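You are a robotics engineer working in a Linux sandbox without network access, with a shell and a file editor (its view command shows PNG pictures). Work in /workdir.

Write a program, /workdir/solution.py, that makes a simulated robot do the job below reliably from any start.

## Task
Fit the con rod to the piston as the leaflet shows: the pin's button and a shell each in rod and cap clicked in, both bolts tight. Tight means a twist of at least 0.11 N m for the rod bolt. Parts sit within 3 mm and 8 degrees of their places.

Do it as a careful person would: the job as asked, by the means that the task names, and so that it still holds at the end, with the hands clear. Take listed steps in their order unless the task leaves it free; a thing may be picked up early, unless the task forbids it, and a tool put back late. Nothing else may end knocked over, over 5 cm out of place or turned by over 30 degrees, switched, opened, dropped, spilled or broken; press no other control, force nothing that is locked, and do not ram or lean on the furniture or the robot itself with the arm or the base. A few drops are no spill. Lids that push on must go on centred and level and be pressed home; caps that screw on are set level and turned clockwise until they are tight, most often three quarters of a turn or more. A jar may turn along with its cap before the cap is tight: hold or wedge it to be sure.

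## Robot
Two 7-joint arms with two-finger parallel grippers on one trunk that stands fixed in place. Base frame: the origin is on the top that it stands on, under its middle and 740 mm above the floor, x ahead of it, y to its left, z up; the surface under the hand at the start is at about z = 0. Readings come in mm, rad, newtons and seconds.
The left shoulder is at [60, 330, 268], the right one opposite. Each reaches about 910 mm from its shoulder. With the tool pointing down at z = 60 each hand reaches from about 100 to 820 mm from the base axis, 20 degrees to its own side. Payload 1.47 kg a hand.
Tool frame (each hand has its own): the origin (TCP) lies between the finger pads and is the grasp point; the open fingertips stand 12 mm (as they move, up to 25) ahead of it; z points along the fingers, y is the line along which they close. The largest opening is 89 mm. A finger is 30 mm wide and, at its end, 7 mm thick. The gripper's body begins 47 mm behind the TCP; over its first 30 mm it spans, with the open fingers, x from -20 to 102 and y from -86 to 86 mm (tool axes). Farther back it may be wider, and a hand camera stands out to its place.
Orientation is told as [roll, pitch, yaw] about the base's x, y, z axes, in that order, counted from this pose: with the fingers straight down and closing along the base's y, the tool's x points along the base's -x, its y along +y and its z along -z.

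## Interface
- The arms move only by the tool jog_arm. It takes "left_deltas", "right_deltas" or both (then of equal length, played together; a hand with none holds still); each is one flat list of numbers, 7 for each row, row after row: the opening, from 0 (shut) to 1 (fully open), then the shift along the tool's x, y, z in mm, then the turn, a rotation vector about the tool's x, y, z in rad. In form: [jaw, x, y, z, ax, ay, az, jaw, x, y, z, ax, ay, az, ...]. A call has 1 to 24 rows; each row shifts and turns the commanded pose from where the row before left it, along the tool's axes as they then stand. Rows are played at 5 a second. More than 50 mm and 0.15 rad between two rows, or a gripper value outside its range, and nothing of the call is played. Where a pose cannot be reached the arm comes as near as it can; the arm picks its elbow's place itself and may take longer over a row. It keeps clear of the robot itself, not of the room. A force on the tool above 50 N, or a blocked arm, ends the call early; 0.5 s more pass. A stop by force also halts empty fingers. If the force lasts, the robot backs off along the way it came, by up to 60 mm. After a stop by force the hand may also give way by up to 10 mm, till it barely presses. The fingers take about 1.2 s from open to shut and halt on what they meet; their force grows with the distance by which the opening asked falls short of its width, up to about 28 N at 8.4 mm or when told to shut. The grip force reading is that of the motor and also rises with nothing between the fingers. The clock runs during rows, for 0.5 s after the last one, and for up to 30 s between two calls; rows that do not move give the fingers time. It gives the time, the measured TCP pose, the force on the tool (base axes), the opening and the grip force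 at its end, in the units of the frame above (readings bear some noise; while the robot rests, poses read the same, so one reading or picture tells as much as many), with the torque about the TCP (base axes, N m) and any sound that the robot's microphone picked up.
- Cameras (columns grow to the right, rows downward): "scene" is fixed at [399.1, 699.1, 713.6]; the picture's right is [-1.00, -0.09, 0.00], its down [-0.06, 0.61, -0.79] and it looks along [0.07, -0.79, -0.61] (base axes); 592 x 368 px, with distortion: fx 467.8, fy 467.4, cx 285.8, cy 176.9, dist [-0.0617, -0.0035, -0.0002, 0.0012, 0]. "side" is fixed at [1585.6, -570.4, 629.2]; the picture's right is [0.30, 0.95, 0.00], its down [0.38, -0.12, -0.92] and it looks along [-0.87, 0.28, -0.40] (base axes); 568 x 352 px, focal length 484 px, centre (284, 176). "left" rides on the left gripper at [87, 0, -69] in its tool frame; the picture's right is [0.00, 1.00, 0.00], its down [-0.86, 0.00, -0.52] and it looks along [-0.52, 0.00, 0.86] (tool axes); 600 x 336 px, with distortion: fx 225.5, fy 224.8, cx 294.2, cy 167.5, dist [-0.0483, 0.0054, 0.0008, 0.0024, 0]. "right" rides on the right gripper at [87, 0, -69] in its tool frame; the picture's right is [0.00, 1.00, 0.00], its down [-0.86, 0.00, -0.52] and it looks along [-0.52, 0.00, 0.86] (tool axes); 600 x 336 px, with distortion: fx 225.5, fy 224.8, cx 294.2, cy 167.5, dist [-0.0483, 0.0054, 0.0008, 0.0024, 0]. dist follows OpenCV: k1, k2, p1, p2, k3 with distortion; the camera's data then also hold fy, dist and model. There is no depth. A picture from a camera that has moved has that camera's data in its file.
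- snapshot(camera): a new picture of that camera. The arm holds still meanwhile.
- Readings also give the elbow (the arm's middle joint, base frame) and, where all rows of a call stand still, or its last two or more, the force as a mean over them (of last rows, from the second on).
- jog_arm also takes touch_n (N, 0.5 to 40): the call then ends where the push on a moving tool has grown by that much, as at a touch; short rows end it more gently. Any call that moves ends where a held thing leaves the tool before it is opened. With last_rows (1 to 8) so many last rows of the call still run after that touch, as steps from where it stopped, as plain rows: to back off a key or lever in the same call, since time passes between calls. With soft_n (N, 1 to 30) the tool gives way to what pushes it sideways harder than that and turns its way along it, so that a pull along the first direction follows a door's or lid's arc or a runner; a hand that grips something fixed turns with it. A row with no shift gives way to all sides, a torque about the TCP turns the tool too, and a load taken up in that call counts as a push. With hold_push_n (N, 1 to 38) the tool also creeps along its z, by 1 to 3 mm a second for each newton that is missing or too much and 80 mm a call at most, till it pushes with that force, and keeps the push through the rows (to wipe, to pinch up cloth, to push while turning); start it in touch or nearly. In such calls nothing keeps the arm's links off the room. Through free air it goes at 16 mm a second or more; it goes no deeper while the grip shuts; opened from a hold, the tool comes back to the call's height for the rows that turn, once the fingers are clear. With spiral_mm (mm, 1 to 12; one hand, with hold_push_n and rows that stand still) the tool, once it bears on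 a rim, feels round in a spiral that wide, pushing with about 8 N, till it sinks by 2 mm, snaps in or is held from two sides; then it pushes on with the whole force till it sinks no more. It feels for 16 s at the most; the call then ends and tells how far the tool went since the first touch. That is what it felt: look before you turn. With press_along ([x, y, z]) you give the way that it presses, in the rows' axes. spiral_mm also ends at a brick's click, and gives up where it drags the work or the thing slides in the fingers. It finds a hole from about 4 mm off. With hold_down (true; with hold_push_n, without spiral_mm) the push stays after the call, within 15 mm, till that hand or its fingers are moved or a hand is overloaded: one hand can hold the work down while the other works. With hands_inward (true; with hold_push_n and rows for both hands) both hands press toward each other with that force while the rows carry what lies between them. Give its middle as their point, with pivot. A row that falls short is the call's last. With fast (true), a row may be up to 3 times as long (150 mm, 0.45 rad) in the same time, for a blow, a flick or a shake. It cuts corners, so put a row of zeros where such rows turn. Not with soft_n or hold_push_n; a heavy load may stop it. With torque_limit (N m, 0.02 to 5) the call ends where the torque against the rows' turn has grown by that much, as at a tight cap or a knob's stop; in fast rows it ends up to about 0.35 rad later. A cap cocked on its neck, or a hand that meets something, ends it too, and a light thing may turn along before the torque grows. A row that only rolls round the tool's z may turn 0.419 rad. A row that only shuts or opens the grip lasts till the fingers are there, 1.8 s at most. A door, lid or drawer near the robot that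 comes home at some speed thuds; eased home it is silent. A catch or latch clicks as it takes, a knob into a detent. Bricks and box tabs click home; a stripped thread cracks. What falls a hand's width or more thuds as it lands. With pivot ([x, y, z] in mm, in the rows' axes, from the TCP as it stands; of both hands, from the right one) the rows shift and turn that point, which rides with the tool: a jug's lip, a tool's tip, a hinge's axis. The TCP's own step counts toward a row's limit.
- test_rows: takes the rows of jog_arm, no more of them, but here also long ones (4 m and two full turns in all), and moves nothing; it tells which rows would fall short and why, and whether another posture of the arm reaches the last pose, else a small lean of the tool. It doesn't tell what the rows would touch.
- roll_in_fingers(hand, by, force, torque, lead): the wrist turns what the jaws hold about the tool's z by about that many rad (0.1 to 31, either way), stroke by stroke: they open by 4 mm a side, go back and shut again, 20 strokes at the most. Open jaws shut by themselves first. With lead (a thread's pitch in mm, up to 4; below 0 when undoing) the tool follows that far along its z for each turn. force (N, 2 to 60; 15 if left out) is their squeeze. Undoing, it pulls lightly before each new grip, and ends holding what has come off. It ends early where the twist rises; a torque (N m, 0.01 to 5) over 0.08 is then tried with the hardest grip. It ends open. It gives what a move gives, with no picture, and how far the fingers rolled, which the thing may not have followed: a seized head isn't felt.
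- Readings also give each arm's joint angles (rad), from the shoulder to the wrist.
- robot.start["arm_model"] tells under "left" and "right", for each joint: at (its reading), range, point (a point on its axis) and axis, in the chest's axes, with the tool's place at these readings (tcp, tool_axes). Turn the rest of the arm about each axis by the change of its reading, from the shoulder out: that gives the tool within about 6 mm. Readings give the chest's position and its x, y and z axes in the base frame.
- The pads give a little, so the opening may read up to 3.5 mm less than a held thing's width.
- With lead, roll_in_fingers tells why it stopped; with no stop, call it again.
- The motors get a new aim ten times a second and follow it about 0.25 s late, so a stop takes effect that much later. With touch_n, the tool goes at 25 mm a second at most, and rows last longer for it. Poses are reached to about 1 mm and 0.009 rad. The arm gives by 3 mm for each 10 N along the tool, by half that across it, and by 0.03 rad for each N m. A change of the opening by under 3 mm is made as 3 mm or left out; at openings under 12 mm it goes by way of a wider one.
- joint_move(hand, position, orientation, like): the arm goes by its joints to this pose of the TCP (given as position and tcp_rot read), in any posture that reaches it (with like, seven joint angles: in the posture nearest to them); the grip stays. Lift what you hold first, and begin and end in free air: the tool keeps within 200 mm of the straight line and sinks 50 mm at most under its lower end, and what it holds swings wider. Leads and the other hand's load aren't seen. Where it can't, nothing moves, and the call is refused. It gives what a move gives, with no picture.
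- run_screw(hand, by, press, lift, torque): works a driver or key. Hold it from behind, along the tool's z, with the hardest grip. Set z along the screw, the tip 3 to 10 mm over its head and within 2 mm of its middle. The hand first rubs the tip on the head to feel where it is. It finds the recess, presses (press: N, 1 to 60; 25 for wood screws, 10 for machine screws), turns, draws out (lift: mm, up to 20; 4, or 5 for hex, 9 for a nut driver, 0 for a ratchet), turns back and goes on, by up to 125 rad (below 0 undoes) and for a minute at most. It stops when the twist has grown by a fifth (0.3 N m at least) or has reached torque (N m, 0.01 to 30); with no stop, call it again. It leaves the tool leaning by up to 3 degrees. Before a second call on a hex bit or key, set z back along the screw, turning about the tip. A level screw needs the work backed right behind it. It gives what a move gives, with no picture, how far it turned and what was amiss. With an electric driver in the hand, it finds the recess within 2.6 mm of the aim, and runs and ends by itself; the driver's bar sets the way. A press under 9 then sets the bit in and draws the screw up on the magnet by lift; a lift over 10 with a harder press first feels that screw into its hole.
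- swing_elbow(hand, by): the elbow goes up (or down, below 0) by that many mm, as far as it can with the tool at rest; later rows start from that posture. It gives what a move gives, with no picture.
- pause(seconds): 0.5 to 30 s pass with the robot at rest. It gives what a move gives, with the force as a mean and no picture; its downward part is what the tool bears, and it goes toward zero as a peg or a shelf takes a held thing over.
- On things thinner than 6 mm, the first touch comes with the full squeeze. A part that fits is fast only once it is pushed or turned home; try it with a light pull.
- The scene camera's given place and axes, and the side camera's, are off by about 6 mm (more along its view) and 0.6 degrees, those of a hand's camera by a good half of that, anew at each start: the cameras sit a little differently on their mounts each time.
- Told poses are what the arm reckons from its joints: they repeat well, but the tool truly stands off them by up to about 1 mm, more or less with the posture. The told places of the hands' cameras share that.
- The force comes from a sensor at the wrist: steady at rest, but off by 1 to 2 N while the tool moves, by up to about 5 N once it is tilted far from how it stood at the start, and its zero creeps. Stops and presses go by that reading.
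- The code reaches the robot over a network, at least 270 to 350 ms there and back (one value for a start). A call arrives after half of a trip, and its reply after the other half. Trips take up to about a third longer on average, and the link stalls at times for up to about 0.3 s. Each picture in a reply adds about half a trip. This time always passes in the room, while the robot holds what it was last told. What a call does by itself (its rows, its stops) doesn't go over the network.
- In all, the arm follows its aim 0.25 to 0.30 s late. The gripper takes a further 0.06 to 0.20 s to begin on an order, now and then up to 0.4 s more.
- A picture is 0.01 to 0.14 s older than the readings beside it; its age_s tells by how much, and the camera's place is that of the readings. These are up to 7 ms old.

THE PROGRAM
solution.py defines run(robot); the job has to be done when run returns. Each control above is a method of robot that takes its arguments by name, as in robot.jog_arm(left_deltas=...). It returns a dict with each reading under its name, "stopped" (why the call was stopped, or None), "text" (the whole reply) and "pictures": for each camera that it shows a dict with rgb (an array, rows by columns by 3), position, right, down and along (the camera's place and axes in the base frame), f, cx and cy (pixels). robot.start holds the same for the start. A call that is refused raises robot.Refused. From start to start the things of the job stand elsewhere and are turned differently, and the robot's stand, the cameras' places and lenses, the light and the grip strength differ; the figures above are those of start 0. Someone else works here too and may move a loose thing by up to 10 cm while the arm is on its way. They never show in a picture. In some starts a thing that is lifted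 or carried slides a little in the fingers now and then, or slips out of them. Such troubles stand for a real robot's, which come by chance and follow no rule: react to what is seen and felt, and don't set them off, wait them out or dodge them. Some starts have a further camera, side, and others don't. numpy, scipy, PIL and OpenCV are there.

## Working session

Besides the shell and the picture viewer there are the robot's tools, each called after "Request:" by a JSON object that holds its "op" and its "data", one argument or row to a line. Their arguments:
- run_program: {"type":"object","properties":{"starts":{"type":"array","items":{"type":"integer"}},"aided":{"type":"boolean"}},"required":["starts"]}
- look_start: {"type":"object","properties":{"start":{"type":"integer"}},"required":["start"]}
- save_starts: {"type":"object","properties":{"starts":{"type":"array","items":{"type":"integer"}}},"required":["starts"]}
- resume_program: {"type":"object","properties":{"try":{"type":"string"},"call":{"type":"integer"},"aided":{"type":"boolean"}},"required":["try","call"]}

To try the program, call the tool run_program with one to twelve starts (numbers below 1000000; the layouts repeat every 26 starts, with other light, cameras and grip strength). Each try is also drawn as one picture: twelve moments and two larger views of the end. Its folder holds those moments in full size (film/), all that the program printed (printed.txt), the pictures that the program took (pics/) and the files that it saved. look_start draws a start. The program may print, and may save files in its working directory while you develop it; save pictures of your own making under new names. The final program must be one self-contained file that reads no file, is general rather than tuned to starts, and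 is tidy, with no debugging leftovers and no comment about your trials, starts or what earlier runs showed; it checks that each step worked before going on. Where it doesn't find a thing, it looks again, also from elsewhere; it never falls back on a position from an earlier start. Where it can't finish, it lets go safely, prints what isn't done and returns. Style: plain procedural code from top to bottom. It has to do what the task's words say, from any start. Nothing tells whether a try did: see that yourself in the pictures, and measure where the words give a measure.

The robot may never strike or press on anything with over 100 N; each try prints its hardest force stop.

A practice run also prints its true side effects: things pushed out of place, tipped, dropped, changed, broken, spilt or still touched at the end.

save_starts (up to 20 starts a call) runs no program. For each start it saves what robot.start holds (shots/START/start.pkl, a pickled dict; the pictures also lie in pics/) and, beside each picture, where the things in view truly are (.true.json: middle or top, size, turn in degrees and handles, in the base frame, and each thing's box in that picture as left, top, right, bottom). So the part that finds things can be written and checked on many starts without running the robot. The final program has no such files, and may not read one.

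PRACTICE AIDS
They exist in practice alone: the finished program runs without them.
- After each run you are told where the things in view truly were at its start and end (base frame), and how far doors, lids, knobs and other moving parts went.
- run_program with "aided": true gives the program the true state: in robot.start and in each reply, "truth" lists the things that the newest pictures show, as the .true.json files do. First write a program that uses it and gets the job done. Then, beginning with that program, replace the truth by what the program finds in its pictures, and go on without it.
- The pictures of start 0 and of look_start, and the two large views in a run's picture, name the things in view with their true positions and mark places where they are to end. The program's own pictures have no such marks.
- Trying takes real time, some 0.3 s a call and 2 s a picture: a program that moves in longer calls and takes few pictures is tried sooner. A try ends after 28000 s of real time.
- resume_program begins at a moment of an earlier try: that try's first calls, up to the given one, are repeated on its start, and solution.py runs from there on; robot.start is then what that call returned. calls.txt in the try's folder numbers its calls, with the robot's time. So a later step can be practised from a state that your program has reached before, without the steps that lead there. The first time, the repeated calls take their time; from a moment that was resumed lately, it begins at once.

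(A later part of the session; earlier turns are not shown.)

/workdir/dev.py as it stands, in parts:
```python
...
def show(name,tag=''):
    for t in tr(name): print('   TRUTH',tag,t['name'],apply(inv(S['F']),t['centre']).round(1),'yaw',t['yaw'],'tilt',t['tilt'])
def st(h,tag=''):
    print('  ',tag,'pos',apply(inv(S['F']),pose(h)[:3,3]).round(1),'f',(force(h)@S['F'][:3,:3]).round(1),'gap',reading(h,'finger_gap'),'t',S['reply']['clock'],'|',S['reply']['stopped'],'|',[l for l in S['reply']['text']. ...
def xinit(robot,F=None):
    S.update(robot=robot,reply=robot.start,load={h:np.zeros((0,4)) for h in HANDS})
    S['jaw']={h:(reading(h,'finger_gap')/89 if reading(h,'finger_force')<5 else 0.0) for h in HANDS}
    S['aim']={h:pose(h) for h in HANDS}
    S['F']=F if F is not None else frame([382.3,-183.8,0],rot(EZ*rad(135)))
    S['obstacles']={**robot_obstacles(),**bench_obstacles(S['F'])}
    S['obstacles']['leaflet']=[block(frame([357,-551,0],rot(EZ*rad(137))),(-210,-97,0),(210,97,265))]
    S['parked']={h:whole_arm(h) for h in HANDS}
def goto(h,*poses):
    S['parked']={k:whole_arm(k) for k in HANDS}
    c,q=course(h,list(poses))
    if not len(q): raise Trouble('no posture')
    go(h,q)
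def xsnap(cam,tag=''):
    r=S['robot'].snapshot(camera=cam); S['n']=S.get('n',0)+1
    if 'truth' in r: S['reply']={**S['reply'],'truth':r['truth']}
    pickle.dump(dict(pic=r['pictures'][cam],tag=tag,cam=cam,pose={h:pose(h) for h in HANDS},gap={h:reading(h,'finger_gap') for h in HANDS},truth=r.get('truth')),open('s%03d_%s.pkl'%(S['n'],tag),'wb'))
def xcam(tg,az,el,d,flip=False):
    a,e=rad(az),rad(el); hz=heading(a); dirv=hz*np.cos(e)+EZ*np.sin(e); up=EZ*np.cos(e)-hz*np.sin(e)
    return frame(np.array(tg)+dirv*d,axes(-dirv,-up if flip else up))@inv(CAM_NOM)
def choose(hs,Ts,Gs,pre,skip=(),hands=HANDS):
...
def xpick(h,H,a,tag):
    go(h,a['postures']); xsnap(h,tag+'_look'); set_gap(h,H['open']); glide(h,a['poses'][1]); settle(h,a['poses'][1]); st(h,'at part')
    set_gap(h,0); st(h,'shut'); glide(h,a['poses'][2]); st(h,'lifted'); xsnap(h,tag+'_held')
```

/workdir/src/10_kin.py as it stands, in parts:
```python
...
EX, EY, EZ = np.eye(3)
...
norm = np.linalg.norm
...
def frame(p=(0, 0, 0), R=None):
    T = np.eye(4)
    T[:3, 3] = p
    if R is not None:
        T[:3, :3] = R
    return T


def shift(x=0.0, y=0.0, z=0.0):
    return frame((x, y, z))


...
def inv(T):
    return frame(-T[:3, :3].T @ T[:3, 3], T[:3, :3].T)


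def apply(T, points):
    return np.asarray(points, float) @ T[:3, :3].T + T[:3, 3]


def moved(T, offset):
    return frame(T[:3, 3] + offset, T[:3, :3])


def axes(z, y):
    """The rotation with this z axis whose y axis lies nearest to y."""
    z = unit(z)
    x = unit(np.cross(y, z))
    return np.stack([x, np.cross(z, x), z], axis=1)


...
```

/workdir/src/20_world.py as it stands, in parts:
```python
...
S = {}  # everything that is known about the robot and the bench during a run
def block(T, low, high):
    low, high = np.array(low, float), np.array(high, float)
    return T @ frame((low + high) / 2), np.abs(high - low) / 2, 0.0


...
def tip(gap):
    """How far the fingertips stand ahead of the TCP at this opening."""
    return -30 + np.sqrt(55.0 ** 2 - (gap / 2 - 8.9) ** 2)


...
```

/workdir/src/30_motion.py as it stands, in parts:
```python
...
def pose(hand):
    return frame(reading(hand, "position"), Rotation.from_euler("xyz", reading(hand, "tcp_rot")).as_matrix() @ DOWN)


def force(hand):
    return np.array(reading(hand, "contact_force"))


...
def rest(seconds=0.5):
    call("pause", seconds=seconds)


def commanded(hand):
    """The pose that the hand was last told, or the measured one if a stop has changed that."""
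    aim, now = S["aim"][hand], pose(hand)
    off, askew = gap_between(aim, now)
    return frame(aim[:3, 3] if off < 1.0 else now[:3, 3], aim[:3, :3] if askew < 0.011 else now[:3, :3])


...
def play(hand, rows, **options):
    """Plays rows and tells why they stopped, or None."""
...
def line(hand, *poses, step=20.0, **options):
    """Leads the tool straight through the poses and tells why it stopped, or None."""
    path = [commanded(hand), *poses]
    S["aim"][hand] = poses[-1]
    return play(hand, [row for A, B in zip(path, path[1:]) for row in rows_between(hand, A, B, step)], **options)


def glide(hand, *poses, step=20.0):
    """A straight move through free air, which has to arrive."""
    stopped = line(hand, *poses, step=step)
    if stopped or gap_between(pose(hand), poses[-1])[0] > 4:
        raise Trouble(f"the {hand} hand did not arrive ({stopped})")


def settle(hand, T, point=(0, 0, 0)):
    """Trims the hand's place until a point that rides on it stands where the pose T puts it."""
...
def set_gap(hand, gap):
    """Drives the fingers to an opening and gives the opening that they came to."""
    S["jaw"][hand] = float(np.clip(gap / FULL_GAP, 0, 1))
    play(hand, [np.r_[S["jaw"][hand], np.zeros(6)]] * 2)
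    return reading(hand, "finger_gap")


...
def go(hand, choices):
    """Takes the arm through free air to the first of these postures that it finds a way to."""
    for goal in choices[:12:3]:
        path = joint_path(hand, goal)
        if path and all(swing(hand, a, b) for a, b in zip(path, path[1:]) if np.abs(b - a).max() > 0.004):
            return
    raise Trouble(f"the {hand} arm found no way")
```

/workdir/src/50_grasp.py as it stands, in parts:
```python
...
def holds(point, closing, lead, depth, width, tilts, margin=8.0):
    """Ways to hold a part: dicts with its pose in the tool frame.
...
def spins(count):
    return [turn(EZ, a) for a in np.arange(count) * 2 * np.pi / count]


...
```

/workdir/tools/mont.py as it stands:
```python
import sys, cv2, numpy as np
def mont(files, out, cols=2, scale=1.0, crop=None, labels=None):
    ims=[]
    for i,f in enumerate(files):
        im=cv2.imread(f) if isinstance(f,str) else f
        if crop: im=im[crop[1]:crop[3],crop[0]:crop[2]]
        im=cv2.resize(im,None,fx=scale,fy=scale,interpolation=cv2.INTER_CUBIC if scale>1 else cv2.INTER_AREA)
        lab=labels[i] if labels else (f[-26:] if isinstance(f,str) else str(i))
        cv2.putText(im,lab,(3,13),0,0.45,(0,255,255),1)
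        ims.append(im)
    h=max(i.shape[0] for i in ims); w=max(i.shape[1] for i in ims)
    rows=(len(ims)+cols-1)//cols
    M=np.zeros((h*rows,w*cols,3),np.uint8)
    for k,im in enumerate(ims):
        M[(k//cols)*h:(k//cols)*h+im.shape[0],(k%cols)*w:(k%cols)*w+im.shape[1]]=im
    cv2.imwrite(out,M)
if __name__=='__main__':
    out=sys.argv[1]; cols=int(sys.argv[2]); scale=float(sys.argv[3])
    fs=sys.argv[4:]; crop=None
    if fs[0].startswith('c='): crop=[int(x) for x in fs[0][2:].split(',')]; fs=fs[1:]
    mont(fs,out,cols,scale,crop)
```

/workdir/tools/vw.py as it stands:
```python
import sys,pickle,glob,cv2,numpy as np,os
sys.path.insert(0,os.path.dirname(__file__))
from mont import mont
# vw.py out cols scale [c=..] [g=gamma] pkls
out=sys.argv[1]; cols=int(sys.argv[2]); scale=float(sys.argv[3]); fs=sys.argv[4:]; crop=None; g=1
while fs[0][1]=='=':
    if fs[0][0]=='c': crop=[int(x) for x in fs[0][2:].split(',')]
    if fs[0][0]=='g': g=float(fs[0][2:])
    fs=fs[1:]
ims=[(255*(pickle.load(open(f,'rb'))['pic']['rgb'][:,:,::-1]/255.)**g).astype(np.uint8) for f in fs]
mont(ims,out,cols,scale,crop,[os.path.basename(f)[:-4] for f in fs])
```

```bash
cd /workdir; ls runs runs/*008*; cat runs/*008*/printed.txt; tail -5 runs/*008*/calls.txt
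```

```text
runs:
003_start0
004_start0
005_start0
006_start0
007_start0
008_start0

runs/008_start0:
calls.txt
film
film.png
pics
printed.txt
s001_rod_look.pkl
s002_rod_held.pkl
s003_rod_over.pkl
s004_rod_pre.pkl
s005_rod_in.pkl
s006_rod_done.pkl
s007_bore.pkl
s008_pin_look.pkl
s009_pin_held.pkl
s010_pin_pre.pkl
s011_pin_in.pkl
solution.py
choose (np.float64(1.83), 'right', -30, array([ 76.8 ,   0.  , -22.58]))
1.0591061115264893
   at part pos [-204.8  -44.5   30.7] f [ 0.1  0.4 -0.1] gap 39.6 t 12.4 | None | []
   shut pos [-204.9  -44.5   30.7] f [-0.   0.3  0.6] gap 26.5 t 14.3 | None | []
   lifted pos [-204.5  -43.8  100.6] f [ 0.2  0.5 -4.3] gap 26.5 t 16.1 | None | []
   TRUTH  con rod [-204.3  -44.2   82. ] yaw 38.0 tilt 90
   TRUTH  con rod [  0.1  -1.1 245. ] yaw -45.0 tilt 0
    pos [ -0.4 -18.9 245.6] f [-0.1  0.1 -4.3] gap 26.5 t 21.0 | None | []
   TRUTH  con rod [  0.1  -1.1 160. ] yaw -45.0 tilt 0
    pos [ -0.3 -19.1 161.4] f [-0.1  0.2 -3.9] gap 26.5 t 25.6 | None | []
   down pos [ -0.1 -18.6 116.2] f [ 0.2  0.4 -3.5] gap 26.5 t 29.8 | stopped in row 13 (right hand): the force on the tool changed by as much as was asked; the commanded pose now lies on the row's line, as far along as the tool got | []
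   TRUTH  con rod [ -0.6  -0.4 115. ] yaw -45.0 tilt 0
want [  0.   -18.84 116.2 ]
   open pos [ -0.1 -19.8 116.7] f [0.1 0.4 0.1] gap 33.6 t 31.8 | None | []
   TRUTH  con rod [ -0.6  -0.4 115. ] yaw -45.0 tilt 0
   TRUTH  con rod [ -0.6  -0.4 115. ] yaw -45.0 tilt 0
   TRUTH  slipper piston [ 0.8 -0.4 45. ] yaw 135.0 tilt 90
choose (np.float64(0.34), 'left', -25, array([-27.06,   0.  ,  31.66]))
   at part pos [ 179.9 -118.8   43.5] f [ 0.2  0.4 -0.1] gap 39.6 t 56.2 | None | []
   shut pos [ 179.9 -118.7   43.6] f [0.4 0.3 0.3] gap 23.9 t 58.1 | None | []
   lifted pos [ 179.3 -118.9  113.2] f [ 0.1  0.2 -1.8] gap 23.9 t 59.8 | None | []
   TRUTH  gudgeon pin [179.  -79.5  96. ] yaw 135.0 tilt 90
   TRUTH  gudgeon pin [ -0.6 -66.8  54. ] yaw 135.0 tilt 90
    pos [  -0.3 -105.8   71.3] f [ 0.1  0.3 -1.6] gap 23.9 t 66.7 | None | []
   in pos [  0.4 -60.7  71.3] f [-0.   0.1 -1.5] gap 23.9 t 71.3 | None | []
   TRUTH  gudgeon pin [  0.1 -22.3  54. ] yaw 135.0 tilt 90
   TRUTH  slipper piston [ 0.1  0.4 45. ] yaw 135.0 tilt 90
   TRUTH  con rod [ -0.6  -0.4 115. ] yaw -45.0 tilt 0
want [  0.   -60.9   71.26] 37.56142997741699
40 65.5 s jog_arm
41 66.7 s jog_arm
42 67.0 s snapshot
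43 71.3 s jog_arm
44 71.7 s snapshot
```

```bash
cd /workdir; python3 tools/vw.py v/a.png 3 1.0 g=0.75 runs/008_start0/s0{01,02,03,04,05,06,07,08,09,10,11}*.pkl
```

```text
(no output)
```

View /workdir/v/a.png

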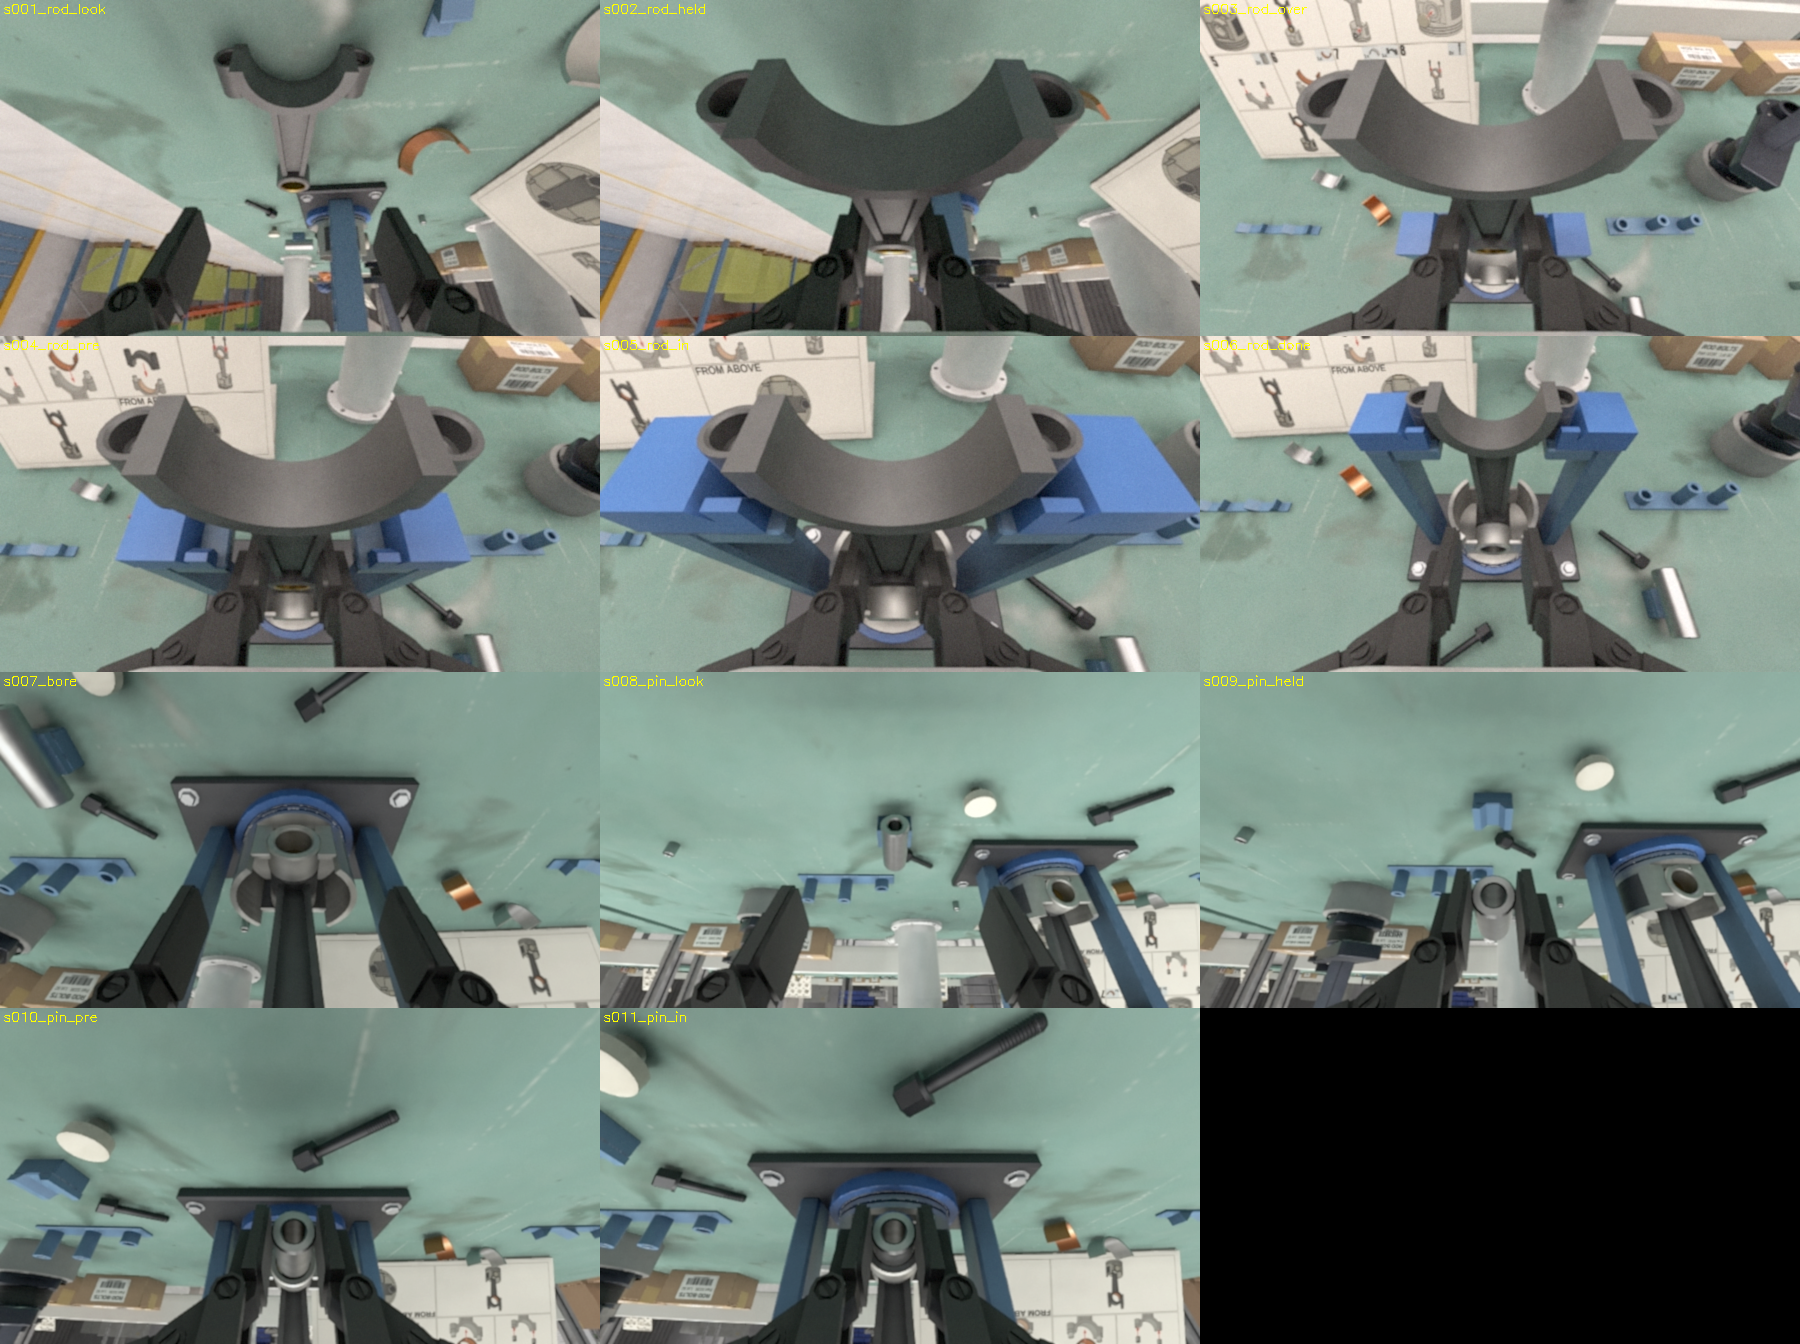

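View /workdir/runs/008_start0/film.png

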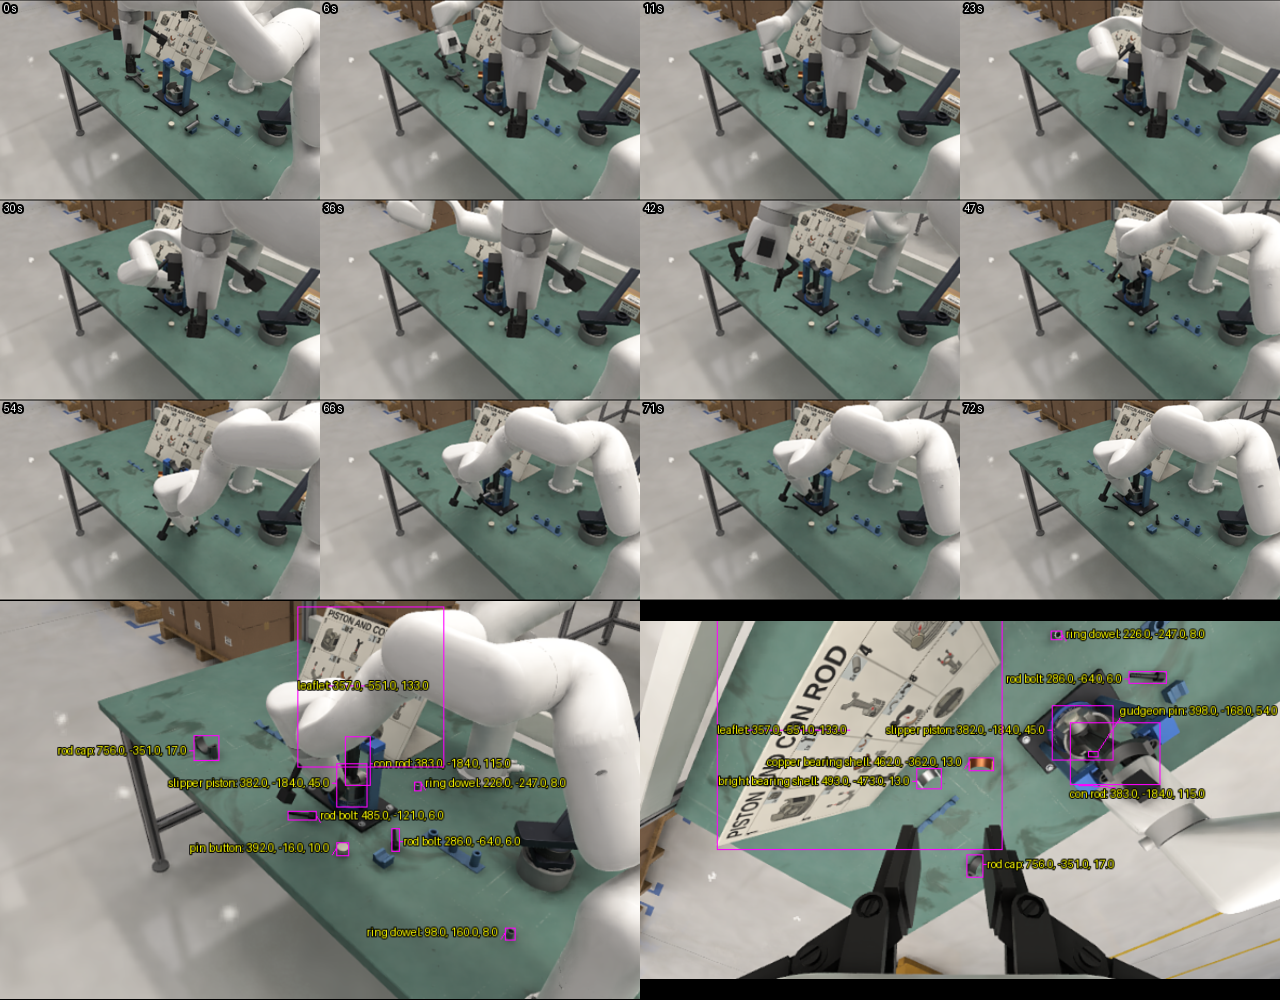

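```bash
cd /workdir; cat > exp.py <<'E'
def run(robot):
    xinit(robot); F=S['F']; V=F[:3,1]; t0=time.time()
    G=F@shift(z=194)
    S['obstacles']['rod']=[block(G,(-16,-12,-158),(16,12,-25)),block(G,(-43,-12,-33),(43,12,0))]
    h='left'
    set_gap(h,34); glide(h,moved(pose(h),-32*V)); show('gudgeon'); set_gap(h,0); 
    R=pose(h)[:3,:3]; way=V@R; corner=np.array([15*np.sign(way[0]),0,tip(0)])
    def at(v,z): return frame(apply(F,(0,v,z))-R@corner,R)
    glide(h,at(-62,45)); xsnap(h,'push_pre'); st(h)
    line(h,at(-31,45),step=3,touch_n=10); st(h,'pushed'); print(apply(inv(F)@pose(h),corner)); xsnap(h,'pushed'); show('gudgeon'); show('piston'); show('con rod')
    glide(h,at(-70,70)); xsnap(h,'pin_done'); show('gudgeon'); glide(h,at(-120,170))
    Ts=[frame((392,-16,0))@s for s in spins(12)]
    hs=holds((0,0,20),EX,-EZ,10,24,(45,))
    Gs=[F@frame((0,-24,54),axes(-EY,EZ))@s for s in spins(2)]
    h,H,a,b=choose(hs,Ts,Gs,[-70*V+60*EZ,-22*V],hands=('left',))
    xpick(h,H,a,'button'); show('button')
    go(h,b['postures']); glide(h,b['poses'][1]); settle(h,b['poses'][1]); xsnap(h,'button_pre'); show('button'); st(h)
    print('want',apply(inv(F),b['poses'][2][:3,3]),time.time()-t0)
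    line(h,moved(b['poses'][2],3*V),step=2,touch_n=4); st(h,'in'); xsnap(h,'button_in'); show('gudgeon'); show('piston'); show('button')
    for i in range(7):
        line(h,moved(commanded(h),1.0*V),step=2); st(h,'push'); show('button'); show('gudgeon'); show('piston')
        if norm(force(h))>25: break
    xsnap(h,'button_home')
    set_gap(h,34); glide(h,moved(pose(h),-40*V+20*EZ)); xsnap(h,'button_done'); show('button'); show('gudgeon'); show('piston')
E
cat > b.sh <<'E'
cd /workdir; cat src/10_kin.py src/20_world.py src/30_motion.py src/50_grasp.py dev.py exp.py > solution.py
E
sh b.sh; python3 tools/dry.py 0 2>&1 | tail -8
```

```text
   in pos [  0.  -58.4  61. ] f [0. 0. 0.] gap 12 t 0 | None | ['']
   push pos [  0.  -57.4  61. ] f [0. 0. 0.] gap 12 t 0 | None | ['']
   push pos [  0.  -56.4  61. ] f [0. 0. 0.] gap 12 t 0 | None | ['']
   push pos [  0.  -55.4  61. ] f [0. 0. 0.] gap 12 t 0 | None | ['']
   push pos [  0.  -54.4  61. ] f [0. 0. 0.] gap 12 t 0 | None | ['']
   push pos [  0.  -53.4  61. ] f [0. 0. 0.] gap 12 t 0 | None | ['']
   push pos [  0.  -52.4  61. ] f [0. 0. 0.] gap 12 t 0 | None | ['']
   push pos [  0.  -51.4  61. ] f [0. 0. 0.] gap 12 t 0 | None | ['']
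```

Request:
{"op": "resume_program", "data": {
  "try": "008_start0",
  "call": 44,
  "aided": true
}}

```text
start 0: the program crashed; ended at 128 s after 36 calls; force stops 0; side effects: none; picture: runs/009_start0/film.png
truly, at the start (base frame, mm): con rod middle [558.0, -296.0, 12.0], turned 38.0 degrees; gudgeon pin middle [312.0, 0.0, 26.0], turned 135.0 degrees; rod cap middle [756.0, -351.0, 17.0], turned 142.0 degrees; ring dowel middle [226.0, -247.0, 8.0], turned 140.0 degrees; ring dowel middle [98.0, 160.0, 8.0], turned 62.0 degrees; pin button middle [392.0, -16.0, 10.0], turned -61.0 degrees; copper bearing shell middle [462.0, -362.0, 13.0], turned 91.0 degrees; bright bearing shell middle [493.0, -473.0, 13.0], turned 122.0 degrees; rod bolt middle [286.0, -64.0, 6.0], turned -26.0 degrees; rod bolt middle [485.0, -121.0, 6.0], turned 53.0 degrees; leaflet middle [357.0, -551.0, 133.0], turned 137.0 degrees; slipper piston middle [382.0, -184.0, 45.0], turned 135.0 degrees
truly, at the end (base frame, mm): con rod middle [382.0, -184.0, 115.0], turned -45.0 degrees; gudgeon pin middle [382.0, -184.0, 53.0], turned 135.0 degrees; rod cap middle [756.0, -351.0, 17.0], turned 142.0 degrees; ring dowel middle [226.0, -247.0, 8.0], turned 140.0 degrees; ring dowel middle [98.0, 160.0, 8.0], turned 62.0 degrees; pin button middle [406.0, -159.0, 54.0], turned 135.0 degrees; copper bearing shell middle [462.0, -362.0, 13.0], turned 91.0 degrees; bright bearing shell middle [493.0, -473.0, 13.0], turned 122.0 degrees; rod bolt middle [286.0, -64.0, 6.0], turned -26.0 degrees; rod bolt middle [485.0, -121.0, 6.0], turned 53.0 degrees; slipper piston middle [381.0, -184.0, 45.0], turned 135.0 degrees; leaflet middle [357.0, -551.0,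 133.0], turned 137.0 degrees
35.0 tilt 90
   TRUTH  pin button [  0.8 -34.3  54. ] yaw 135.0 tilt 90
   push pos [  0.5 -61.3  61.5] f [-1.  -1.1 -0.2] gap 23.9 t 117.1 | None | []
   TRUTH  pin button [  0.8 -34.3  54. ] yaw 135.0 tilt 90
   TRUTH  gudgeon pin [ 0.8  1.1 53. ] yaw 135.0 tilt 90
   TRUTH  slipper piston [ 0.1  0.4 45. ] yaw 135.0 tilt 90
   push pos [  0.5 -61.3  61.5] f [-0.1 -2.5 -0.1] gap 23.9 t 118.2 | None | []
   TRUTH  pin button [  0.8 -34.3  54. ] yaw 135.0 tilt 90
   TRUTH  gudgeon pin [ 0.8  1.1 53. ] yaw 135.0 tilt 90
   TRUTH  slipper piston [ 0.1  0.4 45. ] yaw 135.0 tilt 90
   push pos [  0.4 -61.2  61.5] f [ 0.7 -4.   0.4] gap 23.9 t 119.3 | None | []
   TRUTH  pin button [  0.8 -34.3  54. ] yaw 135.0 tilt 90
   TRUTH  gudgeon pin [ 0.8  1.1 53. ] yaw 135.0 tilt 90
   TRUTH  slipper piston [ 0.1  0.4 45. ] yaw 135.0 tilt 90
   push pos [  0.4 -61.2  61.5] f [ 0.  -4.5  0.3] gap 23.9 t 120.4 | None | []
   TRUTH  pin button [  0.8 -34.3  54. ] yaw 135.0 tilt 90
   TRUTH  gudgeon pin [ 0.8  1.1 53. ] yaw 135.0 tilt 90
   TRUTH  slipper piston [ 0.8  1.1 45. ] yaw 135.0 tilt 90
   push pos [  0.4 -61.2  61.5] f [ 0.1 -5.9  0.3] gap 23.9 t 121.5 | None | []
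   TRUTH  pin button [  0.8 -34.3  54. ] yaw 135.0 tilt 90
   TRUTH  gudgeon pin [ 0.8  1.1 53. ] yaw 135.0 tilt 90
   TRUTH  slipper piston [ 0.8  1.1 45. ] yaw 135.0 tilt 90
   push pos [  0.4 -61.2  61.5] f [-0.6 -6.5  0.2] gap 23.9 t 122.6 | None | []
   TRUTH  pin button [  0.8 -34.3  54. ] yaw 135.0 tilt 90
   TRUTH  gudgeon pin [ 0.8  1.1 53. ] yaw 135.0 tilt 90
   TRUTH  slipper piston [ 0.8  1.1 45. ] yaw 135.0 tilt 90
   push pos [  0.2 -61.2  61.5] f [ 1.1 -7.3  0.8] gap 23.9 t 123.7 | None | []
   TRUTH  pin button [  0.8 -34.3  54. ] yaw 135.0 tilt 90
   TRUTH  gudgeon pin [ 0.1  0.4 53. ] yaw 135.0 tilt 90
   TRUTH  slipper piston [ 0.8  1.1 45. ] yaw 135.0 tilt 90
Traceback (most recent call last):
  File "solution.py", line 632, in run
    set_gap(h,34); glide(h,moved(pose(h),-40*V+20*EZ)); xsnap(h,'button_done'); show('button'); show('gudgeon'); show('piston')
                   ~~~~~^^^^^^^^^^^^^^^^^^^^^^^^^^^^^^
  File "solution.py", line 381, in glide
    raise Trouble(f"the {hand} hand did not arrive ({stopped})")
<run_path>.Trouble: the left hand did not arrive (None)
```

```bash
cd /workdir; head -32 runs/009_start0/printed.txt; python3 tools/vw.py v/a.png 3 1.0 g=0.75 runs/009_start0/s0*.pkl; ls runs/009_start0
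```

```text
   TRUTH  gudgeon pin [  0.1 -22.3  53. ] yaw 135.0 tilt 90
    pos [ -0.1 -86.5  60.9] f [0.4 0.2 0. ] gap 0.0 t 77.8 | None | []
   pushed pos [ -0.1 -55.4  61.3] f [ 1. -2.  0.] gap 0.0 t 81.5 | None | []
[ -0.1  -31.53  45.61]
   TRUTH  gudgeon pin [ 0.1  0.4 53. ] yaw 135.0 tilt 90
   TRUTH  slipper piston [ 0.1  0.4 45. ] yaw 135.0 tilt 90
   TRUTH  con rod [  0.1   0.4 115. ] yaw -45.0 tilt 0
   TRUTH  gudgeon pin [ 0.1  0.4 53. ] yaw 135.0 tilt 90
choose (np.float64(1.42), 'left', 45, array([-21.49,   0.  ,  31.4 ]))
   at part pos [ 109.9 -132.4   37.1] f [0.1 0.1 0.1] gap 40.0 t 97.0 | None | []
   shut pos [ 109.9 -132.8   37.3] f [0.1 0.1 0.1] gap 23.9 t 98.9 | None | []
   lifted pos [ 110.7 -132.2  107.4] f [0.1 0.1 0. ] gap 23.9 t 100.6 | None | []
   TRUTH  pin button [ 112.5 -124.8   80. ] yaw -61.0 tilt 1
   TRUTH  pin button [  0.8 -55.5  53. ] yaw 134.0 tilt 90
    pos [  0.2 -82.5  61.1] f [ 0.1  0.4 -0.2] gap 23.9 t 111.2 | None | []
want [  0.   -61.39  61.01] 21.831144094467163
   in pos [  0.3 -61.4  61.4] f [ 0.  -0.8 -0.2] gap 23.9 t 115.5 | stopped in row 13 (left hand): the force on the tool changed by as much as was asked; the commanded pose now lies on the row's line, as far along as the tool got | []
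   TRUTH  gudgeon pin [ 0.8  1.1 53. ] yaw 135.0 tilt 90
   TRUTH  slipper piston [ 0.1  0.4 45. ] yaw 135.0 tilt 90
   TRUTH  pin button [  0.8 -34.3  54. ] yaw 135.0 tilt 90
   push pos [  0.5 -61.3  61.5] f [-1.  -1.1 -0.2] gap 23.9 t 117.1 | None | []
   TRUTH  pin button [  0.8 -34.3  54. ] yaw 135.0 tilt 90
   TRUTH  gudgeon pin [ 0.8  1.1 53. ] yaw 135.0 tilt 90
   TRUTH  slipper piston [ 0.1  0.4 45. ] yaw 135.0 tilt 90
   push pos [  0.5 -61.3  61.5] f [-0.1 -2.5 -0.1] gap 23.9 t 118.2 | None | []
   TRUTH  pin button [  0.8 -34.3  54. ] yaw 135.0 tilt 90
   TRUTH  gudgeon pin [ 0.8  1.1 53. ] yaw 135.0 tilt 90
   TRUTH  slipper piston [ 0.1  0.4 45. ] yaw 135.0 tilt 90
   push pos [  0.4 -61.2  61.5] f [ 0.7 -4.   0.4] gap 23.9 t 119.3 | None | []
   TRUTH  pin button [  0.8 -34.3  54. ] yaw 135.0 tilt 90
   TRUTH  gudgeon pin [ 0.8  1.1 53. ] yaw 135.0 tilt 90
   TRUTH  slipper piston [ 0.1  0.4 45. ] yaw 135.0 tilt 90
calls.txt
film
film.png
pics
printed.txt
s001_push_pre.pkl
s002_pushed.pkl
s003_pin_done.pkl
s004_button_look.pkl
s005_button_held.pkl
s006_button_pre.pkl
s007_button_in.pkl
s008_button_home.pkl
solution.py
```

View /workdir/v/a.png

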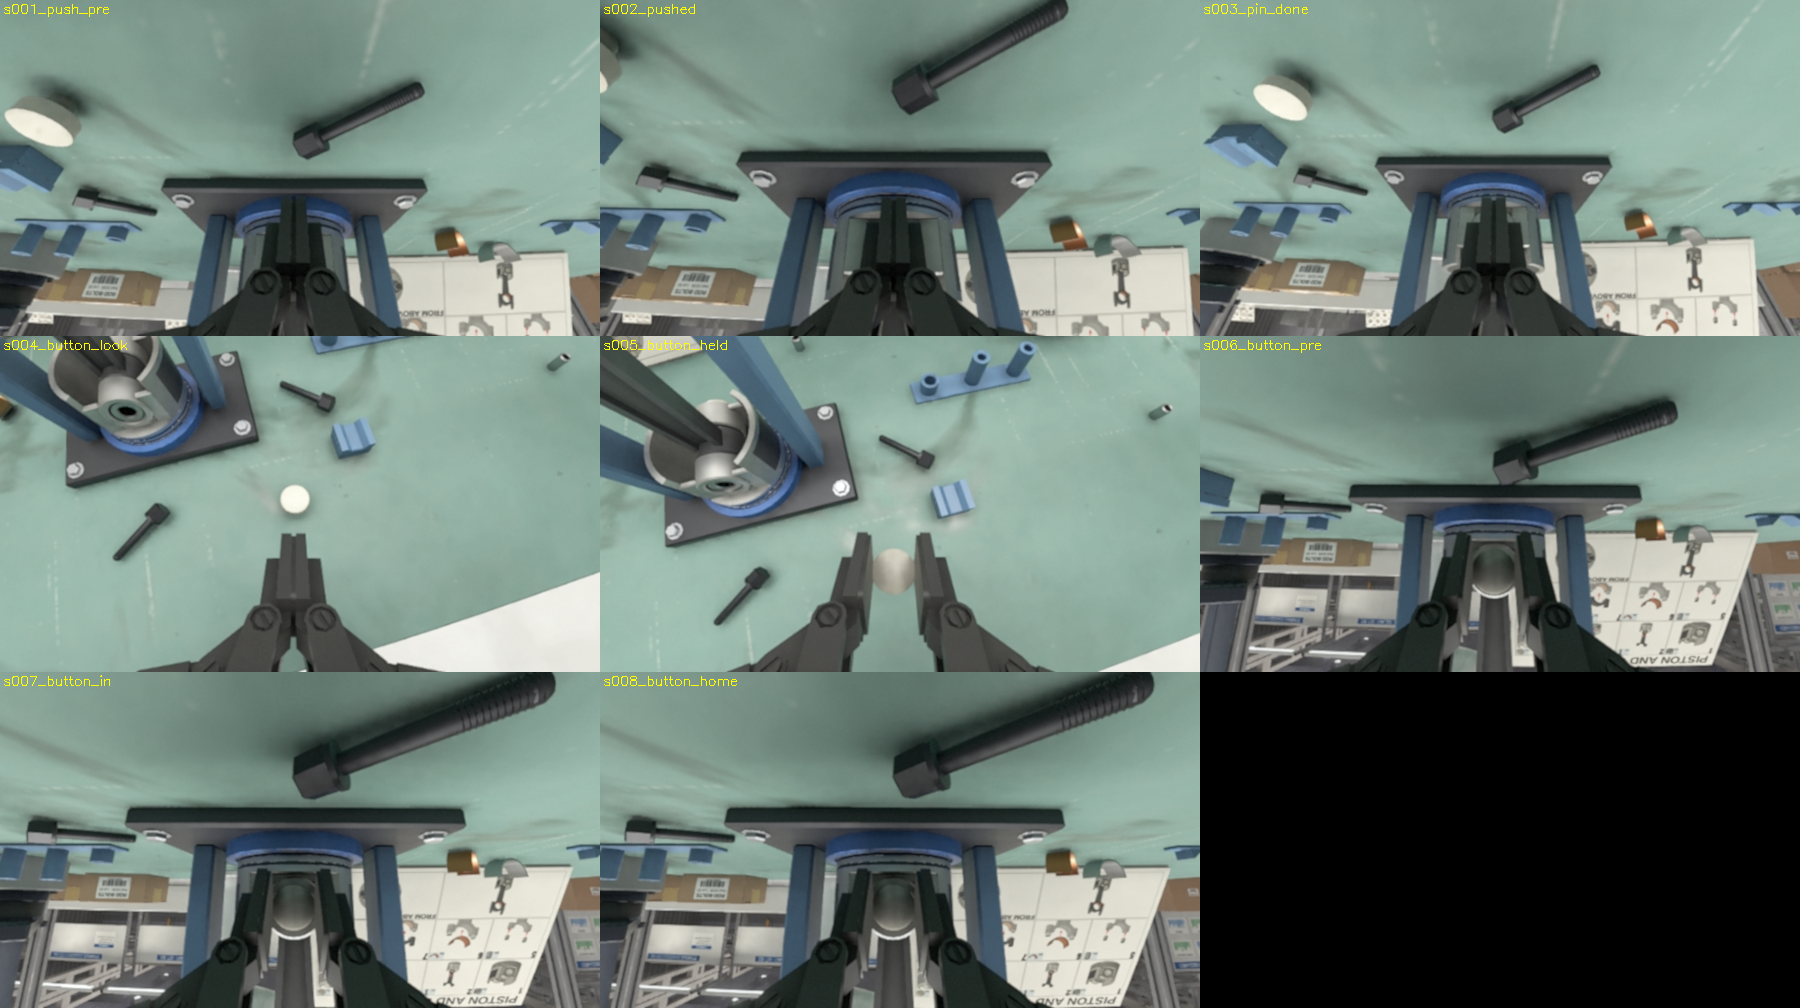

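```bash
cd /workdir; tail -16 runs/009_start0/calls.txt; head -3 runs/009_start0/calls.txt; cat > exp.py <<'E'
def still(h,n=3): return [np.r_[S['jaw'][h],np.zeros(6)]]*n
def run(robot):
    xinit(robot); F=S['F']; V=F[:3,1]; t0=time.time()
    G=F@shift(z=194)
    S['obstacles']['rod']=[block(G,(-16,-12,-158),(16,12,-25)),block(G,(-43,-12,-33),(43,12,0))]
    h='left'; st(h); print(S['reply']['text'])
    line(h,moved(pose(h),-30*V+10*EZ)); st(h); set_gap(h,0); 
    goto('right',xcam(apply(F,(0,0,54)),135+180+30,62,190)); xsnap('right','side1'); show('button')
    R=pose(h)[:3,:3]; way=V@R; corner=np.array([15*np.sign(way[0]),0,tip(0)])
    def at(v,z): return frame(apply(F,(0,v,z))-R@corner,R)
    line(h,at(-52,54)); st(h); 
    line(h,at(-38,54),step=2,touch_n=3); st(h,'touch'); print(apply(inv(F)@pose(h),corner))
    for f in (8,14,20,28):
        play(h,still(h,6),hold_push_n=f,press_along=way.tolist()); st(h,f'press {f}'); print(apply(inv(F)@pose(h),corner)); show('button'); show('piston'); show('gudgeon')
        if 'click' in S['reply']['text']: print(S['reply']['text']); break
    line(h,at(-70,70)); st(h); xsnap('right','side2'); show('button'); show('piston'); show('gudgeon')
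E
sh b.sh
```

```text
65 109.0 s jog_arm
66 110.1 s jog_arm
67 111.2 s jog_arm
68 111.6 s snapshot
69 115.5 s jog_arm
70 115.8 s snapshot
71 117.1 s jog_arm
72 118.2 s jog_arm
73 119.3 s jog_arm
74 120.4 s jog_arm
75 121.5 s jog_arm
76 122.6 s jog_arm
77 123.7 s jog_arm
78 124.1 s snapshot
79 126.2 s jog_arm
80 127.7 s jog_arm
1 2.3 s joint_move
2 5.7 s joint_move
3 6.0 s snapshot
```

Request:
{"op": "resume_program", "data": {
  "try": "009_start0",
  "call": 79,
  "aided": true
}}

```text
start 0: the program crashed; ended at 130 s after 2 calls; force stops 0; side effects: none; picture: runs/010_start0/film.png
truly, at the start (base frame, mm): con rod middle [558.0, -296.0, 12.0], turned 38.0 degrees; gudgeon pin middle [312.0, 0.0, 26.0], turned 135.0 degrees; rod cap middle [756.0, -351.0, 17.0], turned 142.0 degrees; ring dowel middle [226.0, -247.0, 8.0], turned 140.0 degrees; ring dowel middle [98.0, 160.0, 8.0], turned 62.0 degrees; pin button middle [392.0, -16.0, 10.0], turned -61.0 degrees; copper bearing shell middle [462.0, -362.0, 13.0], turned 91.0 degrees; bright bearing shell middle [493.0, -473.0, 13.0], turned 122.0 degrees; rod bolt middle [286.0, -64.0, 6.0], turned -26.0 degrees; rod bolt middle [485.0, -121.0, 6.0], turned 53.0 degrees; leaflet middle [357.0, -551.0, 133.0], turned 137.0 degrees; slipper piston middle [382.0, -184.0, 45.0], turned 135.0 degrees
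truly, at the end (base frame, mm): con rod middle [382.0, -184.0, 115.0], turned -45.0 degrees; gudgeon pin middle [382.0, -184.0, 53.0], turned 135.0 degrees; rod cap middle [756.0, -351.0, 17.0], turned 142.0 degrees; ring dowel middle [226.0, -247.0, 8.0], turned 140.0 degrees; ring dowel middle [98.0, 160.0, 8.0], turned 62.0 degrees; pin button middle [406.0, -159.0, 54.0], turned 135.0 degrees; copper bearing shell middle [462.0, -362.0, 13.0], turned 91.0 degrees; bright bearing shell middle [493.0, -473.0, 13.0], turned 122.0 degrees; rod bolt middle [286.0, -64.0, 6.0], turned -26.0 degrees; rod bolt middle [485.0, -121.0, 6.0], turned 53.0 degrees; slipper piston middle [381.0, -184.0, 45.0], turned 135.0 degrees; leaflet middle [357.0, -551.0, 133.0], turned 137.0 degrees
    pos [  0.3 -61.4  61.5] f [ 0.1  0.1 -0.1] gap 33.6 t 126.2 | None | []
clock: 126.2
left_position: [425.5, -140.2, 61.5]
left_tcp_rot: [-0.001, -0.78, -2.351]
left_contact_force: [-0.2, 0.0, -0.1]
left_mean force: [0.13, 0.12, -0.08]
left_ft_torque: [-0.01, 0.0, 0.01]
left_finger_gap: 33.6
left_finger_force: 0.1
left_joint angles: [0.55, 0.731, 0.145, 1.621, 0.796, 1.07, 0.958]
left_elbow: [256.1, 201.0, 451.1]
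right_position: [350.2, -419.8, 420.0]
right_tcp_rot: [0.0, 0.0, 0.003]
right_contact_force: [0.2, -0.5, 0.0]
right_mean force: [0.01, -0.55, -0.04]
right_ft_torque: [0.08, 0.02, -0.01]
right_finger_gap: 33.6
right_finger_force: 0.0
right_joint angles: [-1.841, -1.007, 0.682, 1.906, 0.637, 2.03, 2.023]
right_elbow: [151.9, -121.0, 458.9]
left joints allow a turn about the tool's z of: [4.887, -2.094]
chest position: [0.0, 0.1, 267.9]
chest axes: [[1.0, 0.0, 0.0], [0.0, 1.0, 0.0], [0.0, 0.0, 1.0]]
    pos [  0.2 -83.9  70.8] f [0.2 0.4 0. ] gap 33.6 t 127.5 | None | []
Traceback (most recent call last):
  File "solution.py", line 616, in run
    goto('right',xcam(apply(F,(0,0,54)),135+180+30,62,190)); xsnap('right','side1'); show('button')
    ~~~~^^^^^^^^^^^^^^^^^^^^^^^^^^^^^^^^^^^^^^^^^^^^^^^^^^^
  File "solution.py", line 579, in goto
    go(h,q)
    ~~^^^^^
  File "solution.py", line 504, in go
    raise Trouble(f"the {hand} arm found no way")
<run_path>.Trouble: the right arm found no way
```

```bash
cd /workdir; cat > exp.py <<'E'
def still(h,n=3): return [np.r_[S['jaw'][h],np.zeros(6)]]*n
def run(robot):
    xinit(robot); F=S['F']; V=F[:3,1]; t0=time.time()
    G=F@shift(z=194)
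    S['obstacles']['rod']=[block(G,(-16,-12,-158),(16,12,-25)),block(G,(-43,-12,-33),(43,12,0))]
    h='left'; st(h); R=pose(h)[:3,:3]
    rest(2); st(h,'rest')
    line(h,moved(pose(h),-30*V+10*EZ)); st(h);  rest(1); st(h,'rest'); xsnap(h,'back'); set_gap(h,0); 
    way=V@R; corner=np.array([15*np.sign(way[0]),0,tip(0)])
    def at(v,z): return frame(apply(F,(0,v,z))-R@corner,R)
    line(h,at(-52,54)); st(h); print(apply(inv(F)@pose(h),corner))
    line(h,at(-38,54),step=2,touch_n=3); st(h,'touch'); print(apply(inv(F)@pose(h),corner))
    for f in (8,14,20,28):
        play(h,still(h,6),hold_push_n=f,press_along=way.tolist()); st(h,f'press {f}'); print(apply(inv(F)@pose(h),corner)); show('button'); show('piston'); show('gudgeon')
        if 'click' in S['reply']['text']: print(S['reply']['text']); break
    rest(1); st(h,'rest')
    line(h,at(-70,70)); st(h); print(apply(inv(F)@pose(h),corner)); show('button'); show('piston'); show('gudgeon')
    line(h,at(-120,150)); set_gap(h,89)
    goto(h,xcam(apply(F,(0,-33,54)),45+50,50,150)); xsnap(h,'side')
E
sh b.sh
```

```text
(no output)
```

Request:
{"op": "resume_program", "data": {
  "try": "009_start0",
  "call": 79,
  "aided": true
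}}

```text
start 0: the program crashed; ended at 169 s after 21 calls; force stops 4, the hardest at 61 N; side effects: pr rod is still touched; picture: runs/011_start0/film.png
truly, at the start (base frame, mm): con rod middle [558.0, -296.0, 12.0], turned 38.0 degrees; gudgeon pin middle [312.0, 0.0, 26.0], turned 135.0 degrees; rod cap middle [756.0, -351.0, 17.0], turned 142.0 degrees; ring dowel middle [226.0, -247.0, 8.0], turned 140.0 degrees; ring dowel middle [98.0, 160.0, 8.0], turned 62.0 degrees; pin button middle [392.0, -16.0, 10.0], turned -61.0 degrees; copper bearing shell middle [462.0, -362.0, 13.0], turned 91.0 degrees; bright bearing shell middle [493.0, -473.0, 13.0], turned 122.0 degrees; rod bolt middle [286.0, -64.0, 6.0], turned -26.0 degrees; rod bolt middle [485.0, -121.0, 6.0], turned 53.0 degrees; leaflet middle [357.0, -551.0, 133.0], turned 137.0 degrees; slipper piston middle [382.0, -184.0, 45.0], turned 135.0 degrees
truly, at the end (base frame, mm): con rod middle [382.0, -184.0, 115.0], turned -44.0 degrees; rod cap middle [756.0, -351.0, 17.0], turned 142.0 degrees; ring dowel middle [226.0, -247.0, 8.0], turned 140.0 degrees; ring dowel middle [98.0, 160.0, 8.0], turned 62.0 degrees; pin button middle [404.0, -161.0, 54.0], turned 135.0 degrees; copper bearing shell middle [462.0, -362.0, 13.0], turned 91.0 degrees; bright bearing shell middle [493.0, -473.0, 13.0], turned 122.0 degrees; rod bolt middle [286.0, -64.0, 6.0], turned -26.0 degrees; rod bolt middle [485.0, -121.0, 6.0], turned 53.0 degrees; slipper piston middle [382.0, -184.0, 45.0], turned 135.0 degrees; leaflet middle [357.0, -551.0, 133.0], turned 137.0 degrees
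    pos [  0.3 -61.4  61.5] f [ 0.1  0.1 -0.1] gap 33.6 t 126.2 | None | []
   rest pos [  0.3 -61.4  61.5] f [ 0.1  0.2 -0.1] gap 33.6 t 129.1 | None | []
    pos [  1.1 -83.9  70.8] f [ 0.1  0.4 -0.1] gap 33.6 t 130.3 | None | []
   rest pos [  0.6 -84.8  70.8] f [ 0.1  0.5 -0.1] gap 33.6 t 132.2 | None | []
    pos [ -0.2 -79.3  60.6] f [0.2 0.2 0.2] gap 0.0 t 135.8 | None | []
[ -0.38 -51.5   54.03]
   touch pos [ -0.2 -70.1  60.9] f [ 0.  -0.8 -0.2] gap 0.0 t 138.4 | stopped in row 8 (left hand): the force on the tool changed by as much as was asked; the commanded pose now lies on the row's line, as far along as the tool got | []
[ -0.38 -42.31  54.33]
   press 8 pos [ -0.2 -68.7  61.3] f [ 1.  -7.8  0.5] gap 0.0 t 140.5 | None | ['heard: snap']
[ -0.4 -40.9  54.7]
   TRUTH  pin button [  0.8 -31.5  54. ] yaw 135.0 tilt 90
   TRUTH  slipper piston [ 0.8  1.1 45. ] yaw 135.0 tilt 90
   press 14 pos [ -0.4 -68.4  61.6] f [  4.1 -13.7   2. ] gap 0.0 t 142.6 | None | []
[ -0.61 -40.64  54.89]
   TRUTH  pin button [  0.8 -31.5  54. ] yaw 135.0 tilt 90
   TRUTH  slipper piston [ 0.8  1.1 45. ] yaw 135.0 tilt 90
   press 20 pos [ -0.5 -68.2  61.8] f [  7.2 -20.5   4.9] gap 0.0 t 144.7 | None | []
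[ -0.83 -40.52  55.01]
   TRUTH  pin button [  0.1 -30.8  54. ] yaw 135.0 tilt 90
   TRUTH  slipper piston [ 0.8  1.1 45. ] yaw 135.0 tilt 90
   press 28 pos [ -0.7 -67.6  63.3] f [  9.5 -27.6   7.5] gap 0.0 t 146.8 | None | []
[ -1.15 -39.95  56.26]
   TRUTH  pin button [  0.1 -30.8  55. ] yaw 135.0 tilt 89
   TRUTH  slipper piston [ 0.1  1.8 46. ] yaw 135.0 tilt 89
   rest pos [ -0.8 -67.6  63.3] f [  9.4 -27.5   7.4] gap 0.0 t 148.7 | None | []
    pos [  0.9 -70.9  73.8] f [ 0.1  0.3 -0.3] gap 0.0 t 149.9 | None | []
[  1.22 -43.11  67.43]
   TRUTH  pin button [  0.8 -31.5  54. ] yaw 135.0 tilt 90
   TRUTH  slipper piston [ 0.8  1.1 45. ] yaw 135.0 tilt 90
Traceback (most recent call last):
  File "solution.py", line 627, in run
    goto(h,xcam(apply(F,(0,-33,54)),45+50,50,150)); xsnap(h,'side')
    ~~~~^^^^^^^^^^^^^^^^^^^^^^^^^^^^^^^^^^^^^^^^^^
  File "solution.py", line 579, in goto
    go(h,q)
    ~~^^^^^
  File "solution.py", line 504, in go
    raise Trouble(f"the {hand} arm found no way")
<run_path>.Trouble: the left arm found no way
```

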